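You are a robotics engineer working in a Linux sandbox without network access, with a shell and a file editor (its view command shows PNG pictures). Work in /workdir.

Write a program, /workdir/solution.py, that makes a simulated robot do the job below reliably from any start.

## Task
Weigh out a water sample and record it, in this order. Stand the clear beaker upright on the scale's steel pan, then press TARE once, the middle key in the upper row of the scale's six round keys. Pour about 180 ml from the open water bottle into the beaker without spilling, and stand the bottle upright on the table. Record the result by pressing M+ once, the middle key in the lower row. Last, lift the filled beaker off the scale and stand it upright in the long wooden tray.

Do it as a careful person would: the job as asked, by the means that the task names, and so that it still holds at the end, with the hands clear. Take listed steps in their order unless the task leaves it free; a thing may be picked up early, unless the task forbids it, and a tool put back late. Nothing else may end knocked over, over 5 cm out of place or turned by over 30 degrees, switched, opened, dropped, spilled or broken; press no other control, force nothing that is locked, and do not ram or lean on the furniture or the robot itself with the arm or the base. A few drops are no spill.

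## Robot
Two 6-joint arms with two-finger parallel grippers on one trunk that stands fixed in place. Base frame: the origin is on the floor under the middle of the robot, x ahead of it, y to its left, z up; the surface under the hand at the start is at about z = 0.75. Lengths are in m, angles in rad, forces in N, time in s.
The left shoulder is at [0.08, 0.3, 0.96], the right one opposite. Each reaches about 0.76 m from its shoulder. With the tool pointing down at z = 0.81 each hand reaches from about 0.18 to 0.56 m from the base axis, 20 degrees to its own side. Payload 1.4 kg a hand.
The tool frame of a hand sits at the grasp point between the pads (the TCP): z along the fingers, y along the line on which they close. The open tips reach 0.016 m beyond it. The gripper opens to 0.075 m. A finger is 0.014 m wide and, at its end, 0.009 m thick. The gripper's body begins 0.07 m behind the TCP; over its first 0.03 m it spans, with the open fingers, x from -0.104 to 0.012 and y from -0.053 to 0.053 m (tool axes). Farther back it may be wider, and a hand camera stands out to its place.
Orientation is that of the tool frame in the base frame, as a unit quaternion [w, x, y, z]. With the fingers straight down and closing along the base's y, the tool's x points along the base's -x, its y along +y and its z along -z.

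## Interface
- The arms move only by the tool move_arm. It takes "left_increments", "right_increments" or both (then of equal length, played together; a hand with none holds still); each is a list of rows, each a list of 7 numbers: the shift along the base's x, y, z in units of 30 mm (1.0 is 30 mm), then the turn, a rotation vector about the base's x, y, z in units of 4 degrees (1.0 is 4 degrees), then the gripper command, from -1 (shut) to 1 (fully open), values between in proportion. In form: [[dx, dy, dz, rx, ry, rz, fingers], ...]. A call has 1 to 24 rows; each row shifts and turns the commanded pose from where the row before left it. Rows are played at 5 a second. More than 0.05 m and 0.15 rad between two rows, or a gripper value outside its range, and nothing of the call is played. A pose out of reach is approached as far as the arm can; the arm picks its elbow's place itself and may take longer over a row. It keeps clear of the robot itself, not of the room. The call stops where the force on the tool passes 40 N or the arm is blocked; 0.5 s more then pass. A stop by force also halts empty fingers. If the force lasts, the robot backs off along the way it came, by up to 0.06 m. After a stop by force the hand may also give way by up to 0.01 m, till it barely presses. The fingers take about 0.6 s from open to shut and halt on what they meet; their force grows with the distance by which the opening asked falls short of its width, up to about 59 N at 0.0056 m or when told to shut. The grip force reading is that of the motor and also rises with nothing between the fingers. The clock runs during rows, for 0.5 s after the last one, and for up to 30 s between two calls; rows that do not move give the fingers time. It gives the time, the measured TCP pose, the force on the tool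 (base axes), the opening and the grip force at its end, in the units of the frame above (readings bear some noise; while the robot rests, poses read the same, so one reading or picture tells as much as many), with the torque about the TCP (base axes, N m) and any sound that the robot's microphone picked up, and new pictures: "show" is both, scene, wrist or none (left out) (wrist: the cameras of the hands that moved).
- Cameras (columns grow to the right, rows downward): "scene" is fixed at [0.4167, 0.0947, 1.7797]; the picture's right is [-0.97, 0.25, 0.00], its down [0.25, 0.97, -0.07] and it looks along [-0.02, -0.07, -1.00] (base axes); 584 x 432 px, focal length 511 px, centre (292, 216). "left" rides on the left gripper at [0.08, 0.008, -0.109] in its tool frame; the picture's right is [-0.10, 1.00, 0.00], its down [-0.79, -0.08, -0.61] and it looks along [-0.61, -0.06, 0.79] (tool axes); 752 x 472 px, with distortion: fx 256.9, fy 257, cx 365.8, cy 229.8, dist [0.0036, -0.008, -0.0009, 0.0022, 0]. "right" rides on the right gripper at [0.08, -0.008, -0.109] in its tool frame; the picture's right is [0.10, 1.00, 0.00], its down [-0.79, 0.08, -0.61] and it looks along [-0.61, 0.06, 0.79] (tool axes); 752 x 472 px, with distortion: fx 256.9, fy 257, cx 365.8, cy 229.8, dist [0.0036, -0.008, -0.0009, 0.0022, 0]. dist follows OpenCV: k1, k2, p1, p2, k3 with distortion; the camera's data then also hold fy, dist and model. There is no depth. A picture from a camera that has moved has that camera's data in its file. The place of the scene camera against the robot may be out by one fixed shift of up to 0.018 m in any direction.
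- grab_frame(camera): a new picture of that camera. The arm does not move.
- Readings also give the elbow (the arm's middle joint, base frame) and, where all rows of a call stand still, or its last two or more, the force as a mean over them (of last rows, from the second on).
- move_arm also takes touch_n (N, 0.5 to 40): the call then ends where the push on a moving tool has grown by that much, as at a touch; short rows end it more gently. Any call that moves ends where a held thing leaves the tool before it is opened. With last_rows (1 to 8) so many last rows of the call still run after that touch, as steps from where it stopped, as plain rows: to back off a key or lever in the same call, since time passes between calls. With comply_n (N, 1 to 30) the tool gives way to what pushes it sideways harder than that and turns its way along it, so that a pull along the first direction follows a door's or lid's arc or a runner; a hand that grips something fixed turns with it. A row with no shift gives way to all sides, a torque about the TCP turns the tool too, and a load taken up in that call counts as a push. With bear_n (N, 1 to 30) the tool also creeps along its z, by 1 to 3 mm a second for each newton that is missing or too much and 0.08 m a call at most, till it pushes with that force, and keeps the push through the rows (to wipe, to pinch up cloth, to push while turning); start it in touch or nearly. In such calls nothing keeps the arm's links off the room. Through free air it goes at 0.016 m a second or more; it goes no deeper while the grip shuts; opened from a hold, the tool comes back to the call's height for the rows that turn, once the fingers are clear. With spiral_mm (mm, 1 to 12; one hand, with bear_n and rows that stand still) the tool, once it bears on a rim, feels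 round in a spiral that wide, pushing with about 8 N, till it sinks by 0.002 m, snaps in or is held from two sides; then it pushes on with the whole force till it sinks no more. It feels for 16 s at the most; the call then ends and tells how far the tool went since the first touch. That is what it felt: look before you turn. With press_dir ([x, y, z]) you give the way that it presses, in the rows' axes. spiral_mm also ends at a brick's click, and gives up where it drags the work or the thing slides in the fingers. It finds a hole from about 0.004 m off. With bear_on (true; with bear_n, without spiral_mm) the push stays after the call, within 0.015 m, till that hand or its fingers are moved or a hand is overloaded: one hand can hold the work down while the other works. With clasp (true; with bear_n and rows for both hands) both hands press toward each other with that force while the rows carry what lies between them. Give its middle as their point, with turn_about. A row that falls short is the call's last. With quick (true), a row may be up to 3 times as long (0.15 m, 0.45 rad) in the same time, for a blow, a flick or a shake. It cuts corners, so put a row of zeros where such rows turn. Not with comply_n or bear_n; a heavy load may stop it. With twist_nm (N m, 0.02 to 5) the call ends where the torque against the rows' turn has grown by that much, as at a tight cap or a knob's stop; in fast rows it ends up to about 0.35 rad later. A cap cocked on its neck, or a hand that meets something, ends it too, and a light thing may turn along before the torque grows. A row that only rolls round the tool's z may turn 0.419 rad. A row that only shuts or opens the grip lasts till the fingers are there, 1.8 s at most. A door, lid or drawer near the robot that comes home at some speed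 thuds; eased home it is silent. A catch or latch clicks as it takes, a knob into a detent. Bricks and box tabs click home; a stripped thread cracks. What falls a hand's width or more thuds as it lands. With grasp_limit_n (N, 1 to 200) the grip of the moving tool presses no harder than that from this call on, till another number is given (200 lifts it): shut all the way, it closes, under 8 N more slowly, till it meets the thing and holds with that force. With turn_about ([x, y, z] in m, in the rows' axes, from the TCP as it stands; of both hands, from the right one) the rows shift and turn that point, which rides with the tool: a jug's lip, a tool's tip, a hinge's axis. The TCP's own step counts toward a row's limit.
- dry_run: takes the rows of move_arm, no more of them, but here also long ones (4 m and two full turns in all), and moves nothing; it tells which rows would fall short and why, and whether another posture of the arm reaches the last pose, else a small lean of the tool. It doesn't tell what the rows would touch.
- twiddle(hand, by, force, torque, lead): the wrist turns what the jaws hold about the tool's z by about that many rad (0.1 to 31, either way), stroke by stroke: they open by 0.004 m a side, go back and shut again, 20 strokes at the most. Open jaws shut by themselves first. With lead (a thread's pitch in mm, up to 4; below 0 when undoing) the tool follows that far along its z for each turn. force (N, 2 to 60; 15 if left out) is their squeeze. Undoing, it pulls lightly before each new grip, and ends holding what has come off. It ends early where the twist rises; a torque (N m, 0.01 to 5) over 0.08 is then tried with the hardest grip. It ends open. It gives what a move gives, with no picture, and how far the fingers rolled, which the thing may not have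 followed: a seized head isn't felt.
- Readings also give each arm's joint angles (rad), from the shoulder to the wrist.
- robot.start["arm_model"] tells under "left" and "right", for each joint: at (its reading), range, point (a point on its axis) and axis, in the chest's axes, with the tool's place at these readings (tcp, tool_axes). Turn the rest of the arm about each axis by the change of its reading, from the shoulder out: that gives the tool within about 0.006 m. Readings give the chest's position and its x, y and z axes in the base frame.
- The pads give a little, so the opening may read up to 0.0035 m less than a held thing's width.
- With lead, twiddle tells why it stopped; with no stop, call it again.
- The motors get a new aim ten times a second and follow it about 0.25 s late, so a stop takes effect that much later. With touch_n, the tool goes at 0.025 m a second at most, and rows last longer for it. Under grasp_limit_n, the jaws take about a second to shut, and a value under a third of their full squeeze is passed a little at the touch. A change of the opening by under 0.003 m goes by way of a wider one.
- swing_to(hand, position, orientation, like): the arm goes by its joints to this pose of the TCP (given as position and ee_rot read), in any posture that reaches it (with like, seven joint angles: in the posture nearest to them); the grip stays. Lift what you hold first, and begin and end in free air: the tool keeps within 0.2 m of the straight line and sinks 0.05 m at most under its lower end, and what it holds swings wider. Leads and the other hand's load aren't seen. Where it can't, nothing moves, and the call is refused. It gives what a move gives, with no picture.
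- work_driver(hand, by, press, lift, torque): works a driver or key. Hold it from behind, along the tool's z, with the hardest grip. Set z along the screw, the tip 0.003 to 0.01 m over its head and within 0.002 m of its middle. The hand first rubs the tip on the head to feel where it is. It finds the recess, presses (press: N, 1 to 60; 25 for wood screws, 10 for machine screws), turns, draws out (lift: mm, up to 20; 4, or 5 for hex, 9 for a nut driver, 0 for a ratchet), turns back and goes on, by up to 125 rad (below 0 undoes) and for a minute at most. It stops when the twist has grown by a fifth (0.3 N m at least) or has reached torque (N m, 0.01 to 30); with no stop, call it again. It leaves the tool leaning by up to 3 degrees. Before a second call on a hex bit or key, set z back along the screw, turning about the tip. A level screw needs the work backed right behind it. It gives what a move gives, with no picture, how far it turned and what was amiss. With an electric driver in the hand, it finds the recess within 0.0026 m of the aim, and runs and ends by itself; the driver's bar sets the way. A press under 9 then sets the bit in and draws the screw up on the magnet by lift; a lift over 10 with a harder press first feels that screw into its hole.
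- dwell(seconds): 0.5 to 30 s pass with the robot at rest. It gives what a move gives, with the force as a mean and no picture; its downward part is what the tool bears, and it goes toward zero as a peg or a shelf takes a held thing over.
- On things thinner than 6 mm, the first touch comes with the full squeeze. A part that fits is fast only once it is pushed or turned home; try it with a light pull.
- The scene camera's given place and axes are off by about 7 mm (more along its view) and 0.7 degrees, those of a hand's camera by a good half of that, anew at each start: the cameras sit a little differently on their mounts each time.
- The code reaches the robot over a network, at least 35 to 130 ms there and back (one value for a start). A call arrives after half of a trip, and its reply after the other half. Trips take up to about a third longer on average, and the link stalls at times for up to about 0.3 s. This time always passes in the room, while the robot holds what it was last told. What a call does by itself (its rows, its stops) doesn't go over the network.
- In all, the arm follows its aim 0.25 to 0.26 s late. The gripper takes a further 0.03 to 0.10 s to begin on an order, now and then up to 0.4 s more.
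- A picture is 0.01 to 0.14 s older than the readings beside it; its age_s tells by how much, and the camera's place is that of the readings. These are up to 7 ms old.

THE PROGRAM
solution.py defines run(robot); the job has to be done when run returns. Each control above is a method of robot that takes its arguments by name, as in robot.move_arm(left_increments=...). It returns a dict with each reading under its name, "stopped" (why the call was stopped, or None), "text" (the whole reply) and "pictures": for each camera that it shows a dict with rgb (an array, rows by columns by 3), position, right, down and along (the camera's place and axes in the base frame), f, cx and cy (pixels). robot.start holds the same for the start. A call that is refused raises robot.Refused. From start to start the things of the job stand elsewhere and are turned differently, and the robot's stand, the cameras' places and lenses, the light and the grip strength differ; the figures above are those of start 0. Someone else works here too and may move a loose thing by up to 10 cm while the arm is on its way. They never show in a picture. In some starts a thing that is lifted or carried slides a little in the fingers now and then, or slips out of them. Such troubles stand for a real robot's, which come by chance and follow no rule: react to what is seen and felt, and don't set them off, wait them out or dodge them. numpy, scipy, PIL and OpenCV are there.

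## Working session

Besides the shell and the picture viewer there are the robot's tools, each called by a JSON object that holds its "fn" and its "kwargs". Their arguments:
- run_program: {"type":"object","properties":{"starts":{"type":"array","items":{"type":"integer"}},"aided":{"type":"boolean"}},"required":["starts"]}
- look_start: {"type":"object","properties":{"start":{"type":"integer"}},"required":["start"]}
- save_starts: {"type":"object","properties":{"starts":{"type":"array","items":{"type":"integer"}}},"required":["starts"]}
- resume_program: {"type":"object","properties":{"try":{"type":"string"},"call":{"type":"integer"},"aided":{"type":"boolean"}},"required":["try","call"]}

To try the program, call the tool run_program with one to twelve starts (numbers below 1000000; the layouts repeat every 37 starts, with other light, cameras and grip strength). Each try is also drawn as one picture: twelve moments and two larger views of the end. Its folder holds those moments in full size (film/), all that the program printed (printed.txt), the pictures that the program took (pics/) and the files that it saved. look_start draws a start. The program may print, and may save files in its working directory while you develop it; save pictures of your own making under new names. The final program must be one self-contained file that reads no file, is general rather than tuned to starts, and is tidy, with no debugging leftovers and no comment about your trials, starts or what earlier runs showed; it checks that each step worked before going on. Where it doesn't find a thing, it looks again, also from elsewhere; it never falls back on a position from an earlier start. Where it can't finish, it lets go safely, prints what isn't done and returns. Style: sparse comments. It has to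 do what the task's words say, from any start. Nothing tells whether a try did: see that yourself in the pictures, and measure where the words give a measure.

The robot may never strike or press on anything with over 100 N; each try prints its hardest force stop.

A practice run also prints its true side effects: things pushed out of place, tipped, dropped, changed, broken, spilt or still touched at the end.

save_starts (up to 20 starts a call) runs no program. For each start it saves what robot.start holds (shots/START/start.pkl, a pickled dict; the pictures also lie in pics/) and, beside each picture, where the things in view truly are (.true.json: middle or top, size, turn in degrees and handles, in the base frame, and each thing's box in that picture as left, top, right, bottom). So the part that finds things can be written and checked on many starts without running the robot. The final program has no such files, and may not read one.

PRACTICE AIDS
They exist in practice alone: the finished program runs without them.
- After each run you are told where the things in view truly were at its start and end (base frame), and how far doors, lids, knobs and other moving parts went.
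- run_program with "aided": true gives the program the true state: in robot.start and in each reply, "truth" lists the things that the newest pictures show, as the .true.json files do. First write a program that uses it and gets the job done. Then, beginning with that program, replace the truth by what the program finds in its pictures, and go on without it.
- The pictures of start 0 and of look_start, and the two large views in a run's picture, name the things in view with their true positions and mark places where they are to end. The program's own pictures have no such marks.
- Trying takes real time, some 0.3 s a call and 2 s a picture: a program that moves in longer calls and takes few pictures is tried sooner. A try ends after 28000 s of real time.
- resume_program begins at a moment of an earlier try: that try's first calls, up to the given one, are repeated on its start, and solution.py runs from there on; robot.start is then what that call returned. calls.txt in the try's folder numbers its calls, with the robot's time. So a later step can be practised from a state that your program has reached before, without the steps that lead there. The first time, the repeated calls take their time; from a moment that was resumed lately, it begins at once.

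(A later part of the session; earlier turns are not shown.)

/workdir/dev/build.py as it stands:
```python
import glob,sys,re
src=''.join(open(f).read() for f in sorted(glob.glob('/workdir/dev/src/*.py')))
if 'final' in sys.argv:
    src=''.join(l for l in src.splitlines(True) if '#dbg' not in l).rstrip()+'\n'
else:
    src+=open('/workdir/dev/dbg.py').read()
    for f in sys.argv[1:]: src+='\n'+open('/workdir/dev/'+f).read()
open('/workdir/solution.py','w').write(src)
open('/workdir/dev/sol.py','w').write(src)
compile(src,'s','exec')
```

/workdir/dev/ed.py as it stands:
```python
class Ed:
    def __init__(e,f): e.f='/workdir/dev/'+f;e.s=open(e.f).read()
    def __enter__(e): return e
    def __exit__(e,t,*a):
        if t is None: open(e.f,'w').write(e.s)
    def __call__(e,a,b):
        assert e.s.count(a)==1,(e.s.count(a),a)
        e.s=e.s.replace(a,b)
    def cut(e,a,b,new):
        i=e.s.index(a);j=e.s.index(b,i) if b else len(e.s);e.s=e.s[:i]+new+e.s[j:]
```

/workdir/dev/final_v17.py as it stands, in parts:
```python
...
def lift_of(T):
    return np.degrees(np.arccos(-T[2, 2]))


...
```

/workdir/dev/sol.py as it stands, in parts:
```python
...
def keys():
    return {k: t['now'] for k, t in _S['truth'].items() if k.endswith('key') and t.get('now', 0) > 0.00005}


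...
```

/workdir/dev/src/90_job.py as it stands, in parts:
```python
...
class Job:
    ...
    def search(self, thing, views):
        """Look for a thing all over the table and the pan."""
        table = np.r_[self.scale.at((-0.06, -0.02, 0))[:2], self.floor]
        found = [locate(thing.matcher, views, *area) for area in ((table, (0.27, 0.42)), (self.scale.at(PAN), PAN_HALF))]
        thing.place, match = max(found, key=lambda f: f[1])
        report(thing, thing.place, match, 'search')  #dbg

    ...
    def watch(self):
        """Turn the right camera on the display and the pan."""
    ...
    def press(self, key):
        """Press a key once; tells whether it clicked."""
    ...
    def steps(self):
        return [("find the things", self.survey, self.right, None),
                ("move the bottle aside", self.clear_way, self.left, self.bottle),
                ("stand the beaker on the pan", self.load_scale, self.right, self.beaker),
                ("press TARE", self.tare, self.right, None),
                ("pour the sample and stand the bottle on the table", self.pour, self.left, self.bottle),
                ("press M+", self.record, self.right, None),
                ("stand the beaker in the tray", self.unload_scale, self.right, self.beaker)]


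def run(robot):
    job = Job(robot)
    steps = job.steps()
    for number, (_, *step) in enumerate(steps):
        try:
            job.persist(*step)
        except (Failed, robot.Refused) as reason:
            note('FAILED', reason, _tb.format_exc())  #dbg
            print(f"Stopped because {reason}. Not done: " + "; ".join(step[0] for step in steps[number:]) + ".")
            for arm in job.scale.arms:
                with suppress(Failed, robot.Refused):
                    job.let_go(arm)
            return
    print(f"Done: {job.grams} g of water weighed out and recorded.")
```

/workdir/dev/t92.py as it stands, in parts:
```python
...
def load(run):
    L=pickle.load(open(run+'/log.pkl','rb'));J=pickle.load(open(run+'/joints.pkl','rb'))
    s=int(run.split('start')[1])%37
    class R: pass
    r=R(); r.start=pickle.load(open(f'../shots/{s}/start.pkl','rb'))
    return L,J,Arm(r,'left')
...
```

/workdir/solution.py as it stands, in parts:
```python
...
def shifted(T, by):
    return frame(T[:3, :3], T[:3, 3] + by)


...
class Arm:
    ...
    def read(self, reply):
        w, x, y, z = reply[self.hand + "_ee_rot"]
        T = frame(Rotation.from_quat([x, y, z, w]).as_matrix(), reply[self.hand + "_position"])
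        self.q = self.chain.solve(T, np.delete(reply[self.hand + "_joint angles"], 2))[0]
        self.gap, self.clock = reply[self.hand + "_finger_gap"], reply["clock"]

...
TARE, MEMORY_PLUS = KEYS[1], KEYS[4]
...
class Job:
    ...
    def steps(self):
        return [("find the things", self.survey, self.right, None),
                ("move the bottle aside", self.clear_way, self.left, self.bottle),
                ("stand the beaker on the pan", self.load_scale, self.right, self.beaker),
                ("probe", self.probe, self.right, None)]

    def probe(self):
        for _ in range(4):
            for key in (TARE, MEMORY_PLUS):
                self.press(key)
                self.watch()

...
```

{"fn": "run_program", "kwargs": {"starts": [121,105,120,109,116], "aided": true}}

```text
start 121: the program ran to its end; ended at 390 s after 252 calls; force stops 0; side effects: water is still touched; picture: runs/032_start121/film.png
truly, at the start (base frame, m): lab beaker middle [0.628, -0.062, 0.797], turned 51.0 degrees; weighing surface top [0.638, 0.177, 0.857], turned 0.0 degrees; tare key middle [0.7, 0.047, 0.821], slid to -0.0 (shut 0.0, open 0.001); water bottle middle [0.462, -0.075, 0.856], turned -91.0 degrees; work table top [0.857, -0.2, 0.75], turned 0.0 degrees; weight tray top [0.62, -0.196, 0.756], turned 178.0 degrees; steel weighing bowl middle [0.5, -0.35, 0.774], turned 0.0 degrees; scale power switch middle [0.52, 0.141, 0.805], turned to 12.0 degrees (shut -12.0, open 12.0); steel scale pan middle [0.638, 0.177, 0.851], turned 0.0 degrees; wooden weight tray middle [0.62, -0.196, 0.758], turned 178.0 degrees; ballast tub middle [0.578, -0.512, 0.793], turned 28.0 degrees; bench scale middle [0.638, 0.151, 0.802], turned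 0.0 degrees; soup spoon middle [0.675, -0.55, 0.759], turned 79.0 degrees; zero key middle [0.682, 0.047, 0.821], slid to -0.0 (shut 0.0, open 0.001); yellow sample dish middle [0.77, -0.34, 0.763], turned 0.0 degrees; nut middle [0.772, -0.346, 0.766], turned 17.0 degrees
truly, at the end (base frame, m): lab beaker middle [0.587, 0.132, 0.904], turned 68.0 degrees; tare key middle [0.7, 0.047, 0.821], slid to -0.0 (shut 0.0, open 0.001); water bottle middle [0.66, 0.378, 0.857], turned -92.0 degrees; memory plus key middle [0.695, 0.032, 0.809], slid to -0.0 (shut 0.0, open 0.001); weight tray top [0.62, -0.196, 0.756], turned 178.0 degrees; steel scale pan middle [0.638, 0.177, 0.851], turned 0.0 degrees; pieces key middle [0.677, 0.032, 0.809], slid to -0.0 (shut 0.0, open 0.001); zero key middle [0.682, 0.047, 0.821], slid to -0.0 (shut 0.0, open 0.001); bench scale middle [0.638, 0.151, 0.802], turned 0.0 degrees; cal key middle [0.713, 0.032, 0.809], slid to -0.0 (shut 0.0, open 0.001); unit key middle [0.718, 0.047, 0.821], slid to -0.0 (shut 0.0, open 0.001); wooden weight tray middle [0.62, -0.196, 0.758], turned 178.0 degrees; scale power switch middle [0.52, 0.141, 0.805], turned to 12.0 degrees (shut -12.0, open 12.0); steel weighing bowl middle [0.5, -0.35, 0.774], turned 0.0 degrees; weight case lid middle [0.9, -0.21, 0.8], turned to -0.0 degrees (shut 0.0, open 105.0); yellow sample dish middle [0.77, -0.34, 0.763], turned 0.0 degrees
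truly, parts that move: tare key slides from 0 (shut) to 1 (open) mm: -0 at the start, -0 to 1.2 on the way, -0 at the end; scale power switch turns from -12 (shut) to 12 (open) degrees: 12 at the start, 12 to 12 on the way, 12 at the end; zero key slides from 0 (shut) to 1 (open) mm: -0 at the start, -0 to -0 on the way, -0 at the end; unit key slides from 0 (shut) to 1 (open) mm: -0 at the start, -0 to -0 on the way, -0 at the end; weight case lid turns from 0 (shut) to 105 (open) degrees: -0 at the start, -0 to -0 on the way, -0 at the end; memory plus key slides from 0 (shut) to 1 (open) mm: -0 at the start, -0 to 1.2 on the way, -0 at the end; pieces key slides from 0 (shut) to 1 (open) mm: -0 at the start, -0 to -0 on the way, -0 at the end; cal key slides from 0 (shut) to 1 (open) mm: -0 at the start, -0 to -0 on the way, -0 at the end
Done: 0 g of water weighed out and recorded.

start 105: the program ran to its end; ended at 390 s after 239 calls; force stops 0; side effects: water is still touched; picture: runs/032_start105/film.png
truly, at the start (base frame, m): lab beaker middle [0.543, -0.037, 0.797], turned -155.0 degrees; weighing surface top [0.638, 0.227, 0.857], turned 0.0 degrees; tare key middle [0.7, 0.097, 0.821], slid to -0.0 (shut 0.0, open 0.001); water bottle middle [0.448, 0.09, 0.856], turned -169.0 degrees; work table top [0.857, -0.15, 0.75], turned 0.0 degrees; memory plus key middle [0.695, 0.082, 0.809], slid to -0.0 (shut 0.0, open 0.001); weight tray top [0.59, -0.16, 0.756], turned 0.0 degrees; steel weighing bowl middle [0.5, -0.3, 0.774], turned 0.0 degrees; steel scale pan middle [0.638, 0.227, 0.851], turned 0.0 degrees; ballast tub middle [0.578, -0.462, 0.793], turned 28.0 degrees; bench scale middle [0.638, 0.201, 0.802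], turned 0.0 degrees; wooden weight tray middle [0.59, -0.16, 0.758], turned 0.0 degrees; soup spoon middle [0.675, -0.5, 0.759], turned 79.0 degrees; zero key middle [0.682, 0.097, 0.821], slid to -0.0 (shut 0.0, open 0.001); pieces key middle [0.677, 0.082, 0.809], slid to -0.0 (shut 0.0, open 0.001); nut middle [0.753, -0.287, 0.758], turned 13.0 degrees
truly, at the end (base frame, m): lab beaker middle [0.583, 0.184, 0.904], turned -141.0 degrees; weighing surface top [0.638, 0.227, 0.857], turned 0.0 degrees; tare key middle [0.7, 0.097, 0.821], slid to -0.0 (shut 0.0, open 0.001); water bottle middle [0.674, 0.428, 0.857], turned -107.0 degrees; memory plus key middle [0.695, 0.082, 0.809], slid to -0.0 (shut 0.0, open 0.001); steel scale pan middle [0.638, 0.227, 0.851], turned 0.0 degrees; zero key middle [0.682, 0.097, 0.821], slid to -0.0 (shut 0.0, open 0.001); pieces key middle [0.677, 0.082, 0.809], slid to -0.0 (shut 0.0, open 0.001); bench scale middle [0.638, 0.201, 0.802], turned 0.0 degrees; cal key middle [0.713, 0.082, 0.809], slid to -0.0 (shut 0.0, open 0.001); unit key middle [0.718, 0.097, 0.821], slid to -0.0 (shut 0.0, open 0.001); wooden weight tray middle [0.59, -0.16, 0.758], turned 0.0 degrees; scale power switch middle [0.52, 0.191, 0.805], turned to 12.0 degrees (shut -12.0, open 12.0); steel weighing bowl middle [0.5, -0.3, 0.774], turned 0.0 degrees; nut middle [0.753, -0.287, 0.758], turned 13.0 degrees; weight case lid middle [0.9, -0.16, 0.8], turned to -0.0 degrees (shut 0.0, open 105.0)
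truly, parts that move: tare key slides from 0 (shut) to 1 (open) mm: -0 at the start, -0 to 1.2 on the way, -0 at the end; memory plus key slides from 0 (shut) to 1 (open) mm: -0 at the start, -0 to 1.2 on the way, -0 at the end; zero key slides from 0 (shut) to 1 (open) mm: -0 at the start, -0 to -0 on the way, -0 at the end; pieces key slides from 0 (shut) to 1 (open) mm: -0 at the start, -0 to -0 on the way, -0 at the end; unit key slides from 0 (shut) to 1 (open) mm: -0 at the start, -0 to -0 on the way, -0 at the end; scale power switch turns from -12 (shut) to 12 (open) degrees: 12 at the start, 12 to 12 on the way, 12 at the end; cal key slides from 0 (shut) to 1 (open) mm: -0 at the start, -0 to -0 on the way, -0 at the end; weight case lid turns from 0 (shut) to 105 (open) degrees: -0 at the start, -0 to -0 on the way, -0 at the end
Done: 0 g of water weighed out and recorded.

start 120: the program ran to its end; ended at 431 s after 275 calls; force stops 0; side effects: water is still touched; picture: runs/032_start120/film.png
truly, at the start (base frame, m): lab beaker middle [0.515, -0.085, 0.797], turned -117.0 degrees; weighing surface top [0.538, 0.177, 0.857], turned 0.0 degrees; tare key middle [0.6, 0.047, 0.821], slid to -0.0 (shut 0.0, open 0.001); water bottle middle [0.369, 0.045, 0.856], turned -7.0 degrees; work table top [0.757, -0.2, 0.75], turned 0.0 degrees; memory plus key middle [0.595, 0.032, 0.809], slid to -0.0 (shut 0.0, open 0.001); weight tray top [0.49, -0.21, 0.756], turned 0.0 degrees; steel weighing bowl middle [0.4, -0.35, 0.774], turned 0.0 degrees; scale power switch middle [0.42, 0.141, 0.805], turned to 12.0 degrees (shut -12.0, open 12.0); wooden weight tray middle [0.49, -0.21, 0.758], turned 0.0 degrees; steel scale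 pan middle [0.538, 0.177, 0.851], turned 0.0 degrees; bench scale middle [0.538, 0.151, 0.802], turned 0.0 degrees; ballast tub middle [0.478, -0.512, 0.793], turned 28.0 degrees; nut middle [0.653, -0.337, 0.758], turned 13.0 degrees; nut middle [0.663, -0.351, 0.758], turned 31.0 degrees; nut middle [0.672, -0.346, 0.766], turned 17.0 degrees
truly, at the end (base frame, m): lab beaker middle [0.497, 0.149, 0.904], turned -93.0 degrees; weighing surface top [0.538, 0.177, 0.857], turned 0.0 degrees; tare key middle [0.6, 0.047, 0.821], slid to -0.0 (shut 0.0, open 0.001); water bottle middle [0.573, 0.379, 0.857], turned 51.0 degrees; memory plus key middle [0.595, 0.032, 0.809], slid to -0.0 (shut 0.0, open 0.001); steel scale pan middle [0.538, 0.177, 0.851], turned 0.0 degrees; pieces key middle [0.577, 0.032, 0.809], slid to -0.0 (shut 0.0, open 0.001); zero key middle [0.582, 0.047, 0.821], slid to -0.0 (shut 0.0, open 0.001); bench scale middle [0.538, 0.151, 0.802], turned 0.0 degrees; cal key middle [0.613, 0.032, 0.809], slid to -0.0 (shut 0.0, open 0.001); unit key middle [0.618, 0.047, 0.821], slid to -0.0 (shut 0.0, open 0.001); wooden weight tray middle [0.49, -0.21, 0.758], turned 0.0 degrees; scale power switch middle [0.42, 0.141, 0.805], turned to 12.0 degrees (shut -12.0, open 12.0); steel weighing bowl middle [0.4, -0.35, 0.774], turned 0.0 degrees; nut middle [0.653, -0.337, 0.758], turned 13.0 degrees; nut middle [0.672, -0.336, 0.758], turned 51.0 degrees
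truly, parts that move: tare key slides from 0 (shut) to 1 (open) mm: -0 at the start, -0 to 1.2 on the way, -0 at the end; memory plus key slides from 0 (shut) to 1 (open) mm: -0 at the start, -0 to 1.2 on the way, -0 at the end; scale power switch turns from -12 (shut) to 12 (open) degrees: 12 at the start, 12 to 12 on the way, 12 at the end; zero key slides from 0 (shut) to 1 (open) mm: -0 at the start, -0 to -0 on the way, -0 at the end; pieces key slides from 0 (shut) to 1 (open) mm: -0 at the start, -0 to -0 on the way, -0 at the end; cal key slides from 0 (shut) to 1 (open) mm: -0 at the start, -0 to -0 on the way, -0 at the end; unit key slides from 0 (shut) to 1 (open) mm: -0 at the start, -0 to -0 on the way, -0 at the end; weight case lid turns from 0 (shut) to 105 (open) degrees: -0 at the start, -0 to -0 on the way, -0 at the end
Setback: the bottle has slipped.
Done: 0 g of water weighed out and recorded.

start 109: the program ran to its end; ended at 370 s after 245 calls; force stops 0; side effects: water is still touched; picture: runs/032_start109/film.png
truly, at the start (base frame, m): lab beaker middle [0.747, -0.061, 0.797], turned -168.0 degrees; weighing surface top [0.588, 0.177, 0.857], turned 0.0 degrees; tare key middle [0.65, 0.047, 0.821], slid to -0.0 (shut 0.0, open 0.001); water bottle middle [0.386, -0.048, 0.856], turned 150.0 degrees; work table top [0.807, -0.2, 0.75], turned 0.0 degrees; memory plus key middle [0.645, 0.032, 0.809], slid to -0.0 (shut 0.0, open 0.001); weight tray top [0.54, -0.21, 0.756], turned 0.0 degrees; steel weighing bowl middle [0.45, -0.35, 0.774], turned 0.0 degrees; scale power switch middle [0.47, 0.141, 0.805], turned to 12.0 degrees (shut -12.0, open 12.0); wooden weight tray middle [0.54, -0.21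, 0.758], turned 0.0 degrees; steel scale pan middle [0.588, 0.177, 0.851], turned 0.0 degrees; bench scale middle [0.588, 0.151, 0.802], turned 0.0 degrees; ballast tub middle [0.528, -0.512, 0.793], turned 28.0 degrees; nut middle [0.703, -0.337, 0.758], turned 13.0 degrees; soup spoon middle [0.625, -0.55, 0.759], turned 79.0 degrees; nut middle [0.713, -0.351, 0.758], turned 31.0 degrees
truly, at the end (base frame, m): lab beaker middle [0.535, 0.133, 0.904], turned -146.0 degrees; tare key middle [0.65, 0.047, 0.821], slid to -0.0 (shut 0.0, open 0.001); water bottle middle [0.623, 0.377, 0.857], turned -150.0 degrees; memory plus key middle [0.645, 0.032, 0.809], slid to -0.0 (shut 0.0, open 0.001); weight tray top [0.54, -0.21, 0.756], turned 0.0 degrees; steel scale pan middle [0.588, 0.177, 0.851], turned 0.0 degrees; pieces key middle [0.627, 0.032, 0.809], slid to -0.0 (shut 0.0, open 0.001); zero key middle [0.632, 0.047, 0.821], slid to -0.0 (shut 0.0, open 0.001); bench scale middle [0.588, 0.151, 0.802], turned 0.0 degrees; cal key middle [0.663, 0.032, 0.809], slid to -0.0 (shut 0.0, open 0.001); unit key middle [0.668, 0.047, 0.821], slid to -0.0 (shut 0.0, open 0.001); wooden weight tray middle [0.54, -0.21, 0.758], turned 0.0 degrees; scale power switch middle [0.47, 0.141, 0.805], turned to 12.0 degrees (shut -12.0, open 12.0); steel weighing bowl middle [0.45, -0.35, 0.774], turned 0.0 degrees; nut middle [0.703, -0.337, 0.758], turned 13.0 degrees; weight case lid middle [0.85, -0.21, 0.8], turned to -0.0 degrees (shut 0.0, open 105.0)
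truly, parts that move: tare key slides from 0 (shut) to 1 (open) mm: -0 at the start, -0 to 1.2 on the way, -0 at the end; memory plus key slides from 0 (shut) to 1 (open) mm: -0 at the start, -0 to 1.2 on the way, -0 at the end; scale power switch turns from -12 (shut) to 12 (open) degrees: 12 at the start, 12 to 12 on the way, 12 at the end; zero key slides from 0 (shut) to 1 (open) mm: -0 at the start, -0 to -0 on the way, -0 at the end; pieces key slides from 0 (shut) to 1 (open) mm: -0 at the start, -0 to -0 on the way, -0 at the end; cal key slides from 0 (shut) to 1 (open) mm: -0 at the start, -0 to -0 on the way, -0 at the end; unit key slides from 0 (shut) to 1 (open) mm: -0 at the start, -0 to -0 on the way, -0 at the end; weight case lid turns from 0 (shut) to 105 (open) degrees: -0 at the start, -0 to -0 on the way, -0 at the end
Done: 0 g of water weighed out and recorded.

start 116: the program ran to its end; ended at 395 s after 246 calls; force stops 0; side effects: water is still touched; picture: runs/032_start116/film.png
truly, at the start (base frame, m): lab beaker middle [0.561, -0.006, 0.797], turned -6.0 degrees; weighing surface top [0.588, 0.227, 0.857], turned 0.0 degrees; tare key middle [0.65, 0.097, 0.821], slid to -0.0 (shut 0.0, open 0.001); water bottle middle [0.4, -0.018, 0.856], turned 15.0 degrees; work table top [0.807, -0.15, 0.75], turned 0.0 degrees; weight tray top [0.547, -0.147, 0.756], turned 178.0 degrees; steel weighing bowl middle [0.45, -0.3, 0.774], turned 0.0 degrees; scale power switch middle [0.47, 0.191, 0.805], turned to 12.0 degrees (shut -12.0, open 12.0); steel scale pan middle [0.588, 0.227, 0.851], turned 0.0 degrees; ballast tub middle [0.528, -0.462, 0.793], turned 28.0 degrees; bench scale middle [0.588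, 0.201, 0.802], turned 0.0 degrees; wooden weight tray middle [0.547, -0.147, 0.758], turned 178.0 degrees; soup spoon middle [0.625, -0.5, 0.759], turned 79.0 degrees; zero key middle [0.632, 0.097, 0.821], slid to -0.0 (shut 0.0, open 0.001); nut middle [0.703, -0.287, 0.758], turned 13.0 degrees; nut middle [0.713, -0.301, 0.758], turned 31.0 degrees
truly, at the end (base frame, m): lab beaker middle [0.533, 0.185, 0.904], turned 9.0 degrees; tare key middle [0.65, 0.097, 0.821], slid to -0.0 (shut 0.0, open 0.001); water bottle middle [0.621, 0.43, 0.856], turned 75.0 degrees; memory plus key middle [0.645, 0.082, 0.809], slid to -0.0 (shut 0.0, open 0.001); steel scale pan middle [0.588, 0.227, 0.851], turned 0.0 degrees; pieces key middle [0.627, 0.082, 0.809], slid to -0.0 (shut 0.0, open 0.001); zero key middle [0.632, 0.097, 0.821], slid to -0.0 (shut 0.0, open 0.001); bench scale middle [0.588, 0.201, 0.802], turned 0.0 degrees; cal key middle [0.663, 0.082, 0.809], slid to -0.0 (shut 0.0, open 0.001); unit key middle [0.668, 0.097, 0.821], slid to -0.0 (shut 0.0, open 0.001); wooden weight tray middle [0.547, -0.147, 0.758], turned 178.0 degrees; scale power switch middle [0.47, 0.191, 0.805], turned to 12.0 degrees (shut -12.0, open 12.0); steel weighing bowl middle [0.45, -0.3, 0.774], turned 0.0 degrees; nut middle [0.703, -0.287, 0.758], turned 13.0 degrees; weight case lid middle [0.85, -0.16, 0.8], turned to -0.0 degrees (shut 0.0, open 105.0); nut middle [0.722, -0.286, 0.758], turned 51.0 degrees
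truly, parts that move: tare key slides from 0 (shut) to 1 (open) mm: -0 at the start, -0 to 1.2 on the way, -0 at the end; scale power switch turns from -12 (shut) to 12 (open) degrees: 12 at the start, 12 to 12 on the way, 12 at the end; zero key slides from 0 (shut) to 1 (open) mm: -0 at the start, -0 to -0 on the way, -0 at the end; unit key slides from 0 (shut) to 1 (open) mm: -0 at the start, -0 to -0 on the way, -0 at the end; memory plus key slides from 0 (shut) to 1 (open) mm: -0 at the start, -0 to 1.2 on the way, -0 at the end; pieces key slides from 0 (shut) to 1 (open) mm: -0 at the start, -0 to -0 on the way, -0 at the end; cal key slides from 0 (shut) to 1 (open) mm: -0 at the start, -0 to -0 on the way, -0 at the end; weight case lid turns from 0 (shut) to 105 (open) degrees: -0 at the start, -0 to -0 on the way, -0 at the end
Done: 0 g of water weighed out and recorded.
```

```bash
cd /workdir; cat > dev/presses.py <<'E'
import re,glob,sys
for f in sorted(glob.glob(f'/workdir/runs/{sys.argv[1]}*/out.txt')):
    seq=[];res=[]
    for l in open(f):
        m=re.search(r"\] tip \[(.*?)\] (\{.*?\})( clicks (\d))?",l)
        if m: seq.append((list(map(float,m[1].split())),eval(m[2]),m[4]))
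        m=re.search(r"\] clicks (\d)",l)
        if m:
            pushes=[s for s in seq if s[2] is not None]
            s=' '.join('(%.1f %.1f)%s'%(*p[0][:2],''.join('%s%.1f'%(k[0],v*1e3) for k,v in p[1].items())) for p in pushes)+' n=%s'%m[1]
            res.append(s);seq=[]
    print(f.split('/')[3]); print('  '+'\n  '.join(res))
E
python dev/presses.py 032
```

```text
032_start105
  (3.4 0.1)t1.2 (3.5 0.2)t1.2 n=1
  (3.3 -2.1)m1.2 (3.3 -2.1)m1.2 n=1
  (5.4 0.8)t0.2 (5.5 0.8)t0.3 n=1
  (4.5 0.4)m0.9 (4.5 0.4)m0.8 n=1
  (4.4 -0.5)t1.0 (4.5 -0.5)t1.2 n=1
  (5.0 -1.5)m0.7 (5.1 -1.4)m0.7 n=1
  (5.1 -2.8)t0.7 (5.2 -2.7)t0.8 n=1
  (4.8 -0.2)m0.8 (4.8 -0.2)m0.8 n=1
032_start109
  (2.4 -1.4)t1.1 (2.4 -1.4)t1.2 n=1
  (2.0 -0.1)m1.1 (1.9 -0.1)m1.2 n=1
  (1.8 0.6)t1.1 (1.8 0.6)t1.2 n=1
  (1.0 -1.4)m1.1 (1.0 -1.4)m1.2 n=1
  (1.8 0.2)t1.1 (1.8 0.2)t1.2 n=1
  (1.1 -0.7)m1.1 (1.1 -0.7)m1.2 n=1
  (2.4 -1.4)t0.7 (2.4 -1.4)t1.2 n=1
  (3.2 0.8)m1.2 (3.2 0.8)m1.2 n=1
032_start116
  (0.9 0.4)t1.1 (0.9 0.4)t1.2 n=1
  (-0.7 -0.1)m1.1 (-0.7 -0.1)m1.1 n=1
  (0.9 -0.4)t1.1 (1.0 -0.4)t1.2 n=1
  (1.1 1.8)m1.1 (1.1 1.8)m1.2 n=1
  (1.0 0.8)t0.9 (1.0 0.8)t1.2 n=1
  (1.4 1.7)m1.1 (1.5 1.8)m1.2 n=1
  (0.9 0.6)t0.8 (0.9 0.6)t1.2 n=1
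  (0.8 -0.7)m1.1 (0.8 -0.7)m1.2 n=1
032_start120
  (0.9 1.2)t1.1 (0.9 1.2)t1.2 n=1
  (0.4 5.3)m0.9 (0.4 5.3)m1.2 n=1
  (-1.2 2.0)t0.9 (-1.2 2.0)t1.2 n=1
  (-1.6 4.7)m0.9 (-1.6 4.7)m1.1 n=1
  (0.5 2.0)t1.2 (0.5 2.0)t1.2 n=1
  (-1.3 -0.7)m1.1 (-1.3 -0.7)m1.1 n=1
  (0.2 2.7)t0.9 (0.2 2.7)t1.1 n=1
  (-1.6 -0.7)m1.0 (-1.6 -0.7)m1.0 n=1
032_start121
  (-2.3 3.5)t1.1 (-2.3 3.6)t1.2 n=1
  (-0.9 2.4)m0.6 (-1.0 2.4)m1.1 n=1
  (0.6 1.0)t0.8 (0.6 1.0)t1.2 n=1
  (-1.8 1.0)m0.4 (-1.8 1.0)m1.2 (-1.8 1.0)m1.2 n=1
  (0.5 2.8)t0.6 (0.5 2.8)t1.2 n=1
  (-0.7 -0.4)m1.1 (-0.7 -0.4)m1.2 n=1
  (-0.1 3.6)t0.7 (-0.1 3.6)t1.2 n=1
  (-0.3 1.0)m1.1 (-0.3 1.0)m1.2 n=1
```

```bash
cd /workdir; grep -E "\] (tip|clicks)" runs/032_start105/out.txt | cut -c1-110 | sed -n 1,34p; python - <<'E'
import re,glob,pickle,numpy as np
rows={}
for f in sorted(glob.glob('runs/02[5-7]*/out.txt')+glob.glob('runs/032*/out.txt')):
    seq=[];res=[]
    for l in open(f):
        m=re.search(r"\] tip \[(.*?)\] (\{.*?\})( clicks (\d))?",l)
        if m: seq.append((list(map(float,m[1].split())),eval(m[2]),m[4]))
        m=re.search(r"\] clicks (\d)",l)
        if m:
            pushes=[s for s in seq if s[2] is not None]; looks=[s for s in seq if s[2] is None]
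            if pushes and len(looks)>1: res.append(np.r_[looks[-2][0][:2],looks[-1][0][:2],pushes[0][0][:2]])
            seq=[]
    if res: print(f[5:17],len(res),np.mean(res,0).round(1))
E
sed -n 1,30p dev/src/30_panel.py | grep -v '#dbg'
```

```text
[91 174s] tip [-1.5   3.6  27.04] {}
[94 178s] tip [ 1.41  0.97 16.98] {}
[96 180s] tip [ 1.98  0.02 11.76] {}
[98 183s] tip [ 2.08 -0.27  5.3 ] {}
[100 186s] tip [3.44 0.13 2.38] {'tare key': 0.0012} clicks 1
[102 187s] tip [3.48 0.18 2.36] {'tare key': 0.0012} clicks 1
[104 191s] clicks 1
[109 200s] tip [-0.17  3.44 31.24] {}
[113 205s] tip [ 2.95 -0.27 15.76] {}
[116 208s] tip [ 1.35 -0.51  9.77] {}
[118 212s] tip [ 1.58 -1.86  5.4 ] {}
[120 214s] tip [ 3.27 -2.11  2.46] {'memory plus key': 0.0012} clicks 1
[122 216s] tip [ 3.3  -2.12  2.42] {'memory plus key': 0.0012} clicks 1
[124 220s] clicks 1
[129 229s] tip [-1.02  2.28 29.77] {}
[132 233s] tip [ 1.23  0.35 18.99] {}
[134 236s] tip [ 2.31  1.08 10.84] {}
[136 238s] tip [3.22 0.25 4.84] {}
[138 241s] tip [5.44 0.77 2.44] {'tare key': 0.0002} clicks 1
[140 242s] tip [5.45 0.78 2.35] {'tare key': 0.0003} clicks 1
[142 246s] clicks 1
[147 256s] tip [ 0.51  2.35 29.9 ] {}
[150 259s] tip [ 1.25 -0.4  18.38] {}
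[152 262s] tip [ 2.38 -0.48 12.01] {}
[154 265s] tip [1.88 0.99 5.16] {}
[156 268s] tip [4.48 0.39 2.58] {'memory plus key': 0.0009} clicks 1
[158 269s] tip [4.46 0.38 2.59] {'memory plus key': 0.0008} clicks 1
[160 272s] clicks 1
[165 282s] tip [-1.13  2.41 30.69] {}
[168 286s] tip [ 1.1   0.13 16.68] {}
[170 288s] tip [ 1.45 -0.48 12.36] {}
[172 292s] tip [ 2.52 -0.32  4.46] {}
[174 294s] tip [ 4.42 -0.54  2.66] {'tare key': 0.001} clicks 1
[176 296s] tip [ 4.51 -0.54  2.43] {'tare key': 0.0012} clicks 1
025_start55/ 1 [-1.6 -1.5 -0.9 -0.6 -2.  -2.6]
025_start58/ 2 [ 1.5 -0.3  1.5 -1.2 -0.8 -1.4]
025_start59/ 2 [ 2.1  0.4  2.  -0.6  2.5  1.4]
025_start61/ 2 [ 2.4  0.1  0.1 -1.7  0.3 -1. ]
025_start62/ 2 [ 2.   0.6  1.2 -0.2  2.1  0.4]
025_start64/ 2 [ 1.4  0.2  2.3 -0.3  3.9 -1.4]
026_start55/ 2 [ 1.9 -0.1  2.3 -0.1  2.   0.5]
026_start65/ 2 [ 1.2  0.1  0.7 -0.3  0.8 -0.7]
026_start66/ 2 [ 1.5  0.4  0.4  0.1 -2.5  1.1]
026_start67/ 2 [ 1.6  0.   0.7  0.4  0.4 -1.2]
026_start69/ 2 [ 1.2 -0.   2.4  1.8  1.3 -0. ]
027_start52/ 2 [ 1.8 -0.7  1.5 -1.9 -1.4 -2. ]
027_start63/ 2 [ 2.6  0.4  1.5 -0.6  1.   0.1]
027_start65/ 2 [ 1.9 -0.5  1.  -1.   0.5 -2.6]
027_start68/ 2 [ 2.1  0.7  1.9 -0.5  4.1 -0.7]
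027_start69/ 2 [ 0.1 -1.2  0.8 -0.4  1.4 -0.9]
027_start71/ 2 [2.3 0.5 2.9 0.5 3.4 1.4]
032_start105 8 [ 2.1 -0.1  2.4 -0.5  4.5 -0.7]
032_start109 8 [ 1.6 -0.   1.7  0.2  1.9 -0.4]
032_start116 8 [ 1.9  0.3  1.7 -1.   0.8  0.5]
032_start120 8 [ 1.6  0.3  1.2 -0.4 -0.5  2.1]
032_start121 8 [ 1.7  0.4  1.7  0.2 -0.6  1.9]
# The scale's panel, in mm from the TARE key: u to the right, v up the slope.
SLOPE = rad(38.6)
PANEL_UNIT = np.array([0.001005, 0.00099, 0.001])
PANEL_BOUNDS = (-162, 36, -50, 30)
PANEL_MIDDLE = np.array([-63, -10, 0]) * PANEL_UNIT
PANEL_HEIGHT, KEY_HEIGHT = TABLE + 0.07, 0.0028
KEYS = np.array([(-17.9, 0), (0, 0), (17.9, 0), (-22.95, -19.1), (-5.05, -19.1), (12.85, -19.1)])
TARE, MEMORY_PLUS = KEYS[1], KEYS[4]


def on_panel(uv):
    uv = np.asarray(uv, float)
    return np.concatenate([uv, 0 * uv[..., :1]], -1) * PANEL_UNIT


def panel_frame(place, yaw):
    return frame(turn(Z * yaw) @ turn(X * SLOPE), place)


def draw_panel():
    fine = 8
    u0, u1, v0, v1 = PANEL_BOUNDS
    image = np.full(((v1 - v0) * fine, (u1 - u0) * fine, 3), (200, 204, 192), np.uint8)

    def pixels(uv):
        return np.round(((np.array(uv, float) - [u0, v1]) * [fine, -fine] - 0.5) * 16).astype(np.int32)

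    def shape(corners, colour):
        cv2.fillPoly(image, [pixels(corners)], colour, cv2.LINE_8, 4)
```

```bash
cd /workdir; cat > dev/t95.py <<'E'
import re,glob,pickle,numpy as np,importlib.util,sys
spec=importlib.util.spec_from_file_location('s','/workdir/dev/final_v17.py');S=importlib.util.module_from_spec(spec);spec.loader.exec_module(S)
for f in sorted(glob.glob('/workdir/runs/02[6-7]*/out.txt')+glob.glob('/workdir/runs/025*/out.txt')+glob.glob('/workdir/runs/032*/out.txt')):
    L=pickle.load(open(f.replace('out.txt','log.pkl'),'rb'))
    seq=[];res=[];n0=None
    for l in open(f):
        m=re.search(r"\[(\d+) .*\] tip \[(.*?)\] (\{.*?\})( clicks (\d))?",l)
        if m: seq.append((list(map(float,m[2].split())),int(m[1]),m[5]))
        m=re.search(r"\] clicks (\d)",l)
        if m:
            pushes=[s for s in seq if s[2] is not None]; looks=[s for s in seq if s[2] is None]
            if pushes and len(looks)>1: res.append(np.r_[pushes[0][0][:2]]-looks[-2][0][:2]); n0=n0 or pushes[0][1]
            seq=[]
    P=[l for l in L if l.get('tag')=='press']
    if res and P:
        l=P[2]
        if f.endswith('025_start55/out.txt'): print(l.keys())
        T=l.get('tool')
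        print(f[14:26],len(res),'drift',np.mean(res,0).round(1),'tcp',T[:3,3].round(2),'lift %.0f'%S.lift_of(T),'reach %.3f'%np.hypot(T[0,3]-.08,T[1,3]+.3))
E
python dev/t95.py
```

```text
dict_keys(['n', 'tag', 'hand', 'q', 'gap', 'pose', 'tool', 'focal', 'centre', 'distortion', 'truth', 'fresh', 'state', 'clock', 'file', 'final_pose', 'final_state', 'mount'])
025_start55/ 1 drift [-0.3 -1.1] tcp [0.64 0.03 0.84] lift 60 reach 0.648
025_start58/ 2 drift [-2.3 -1. ] tcp [0.64 0.03 0.84] lift 61 reach 0.652
025_start59/ 2 drift [0.5 1. ] tcp [0.65 0.06 0.84] lift 65 reach 0.678
025_start61/ 2 drift [-2.1 -1.1] tcp [0.61 0.02 0.84] lift 56 reach 0.615
025_start62/ 2 drift [ 0.  -0.2] tcp [0.62 0.01 0.84] lift 56 reach 0.625
025_start64/ 2 drift [ 2.5 -1.6] tcp [0.7  0.04 0.84] lift 71 reach 0.704
026_start55/ 2 drift [0.1 0.6] tcp [0.64 0.03 0.84] lift 59 reach 0.647
026_start65/ 2 drift [-0.4 -0.8] tcp [0.64 0.04 0.84] lift 61 reach 0.656
026_start66/ 2 drift [-4.   0.7] tcp [0.64 0.03 0.85] lift 61 reach 0.656
026_start67/ 2 drift [-1.2 -1.2] tcp [0.69 0.03 0.84] lift 69 reach 0.695
026_start69/ 2 drift [ 0.1 -0. ] tcp [0.65 0.04 0.84] lift 62 reach 0.666
027_start52/ 2 drift [-3.2 -1.2] tcp [0.69 0.07 0.84] lift 77 reach 0.715
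027_start63/ 2 drift [-1.6 -0.3] tcp [0.61 0.02 0.84] lift 56 reach 0.617
027_start65/ 2 drift [-1.4 -2.1] tcp [0.64 0.04 0.84] lift 61 reach 0.657
027_start68/ 2 drift [ 2.  -1.4] tcp [0.7  0.1  0.84] lift 80 reach 0.739
027_start69/ 2 drift [1.3 0.3] tcp [0.65 0.04 0.84] lift 62 reach 0.666
027_start71/ 2 drift [1.1 0.9] tcp [0.65 0.01 0.84] lift 62 reach 0.653
032_start105 8 drift [ 2.4 -0.6] tcp [0.7  0.1  0.84] lift 79 reach 0.740
032_start109 8 drift [ 0.4 -0.4] tcp [0.66 0.03 0.84] lift 64 reach 0.666
032_start116 8 drift [-1.1  0.2] tcp [0.66 0.08 0.84] lift 67 reach 0.689
032_start120 8 drift [-2.1  1.7] tcp [0.61 0.04 0.84] lift 58 reach 0.632
032_start121 8 drift [-2.3  1.4] tcp [0.7  0.02 0.84] lift 75 reach 0.702
```

```bash
cd /workdir/dev; python - <<'E'
from ed import Ed
with Ed('src/90_job.py') as e:
    e('''        arm, normal, lead = self.right, self.scale.panel[:3, 2], 0.0015 * X
''','''        arm, normal = self.right, self.scale.panel[:3, 2]
''')
    e('''        clear = shifted(T, 0.07 * normal - 0.02 * T[:3, 2])
''','''        clear = shifted(T, 0.07 * normal - 0.02 * T[:3, 2])
        lead = np.interp(lift_of(T), (75, 80), (0.001, -0.001)) * X  # A stretched arm drifts the other way.
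''')
E
grep -n -A26 "def press" src/90_job.py | grep -v dbg; python build.py; cd ..; python - <<'E'
s=open('solution.py').read()
a=s.index('                ("press TARE", self.tare'); b=s.index("\n\n\ndef run(robot)")
s=s[:a]+'''                ("probe", self.probe, self.right, None)]

    def probe(self):
        for _ in range(4):
            for key in (TARE, MEMORY_PLUS):
                self.press(key)
                self.watch()'''+s[b:]
open('solution.py','w').write(s)
E
python -c "import ast;ast.parse(open('/workdir/solution.py').read())"
```

```text
403:    def press(self, key):
404-        """Press a key once; tells whether it clicked."""
405-        arm, normal = self.right, self.scale.panel[:3, 2]
407-        T = self.on_key(key)
409-        clear = shifted(T, 0.07 * normal - 0.02 * T[:3, 2])
410-        lead = np.interp(lift_of(T), (75, 80), (0.001, -0.001)) * X  # A stretched arm drifts the other way.
411-        arm.grip, arm.point, arm.clicks = -1, PRESS_POINT, 0
412-        arm.travel(clear)
413-        for _ in range(ATTEMPTS):
414-            try:
415-                arm.move(shifted(self.on_key(key), 0.03 * normal))
416-                lead = -0.6 * self.push(key, lead)
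417-            except Setback as setback:
418-                print(f"Setback: {setback}.")
420-            with suppress(Setback):
421-                arm.shift(0.025 * normal, 0.08, force=np.zeros(3))
422-                arm.move(clear)
423-            if arm.clicks:
424-                break
426-        return arm.clicks > 0
427-
428-    def tare(self):
429-        self.tared = self.tared or self.press(TARE)
```

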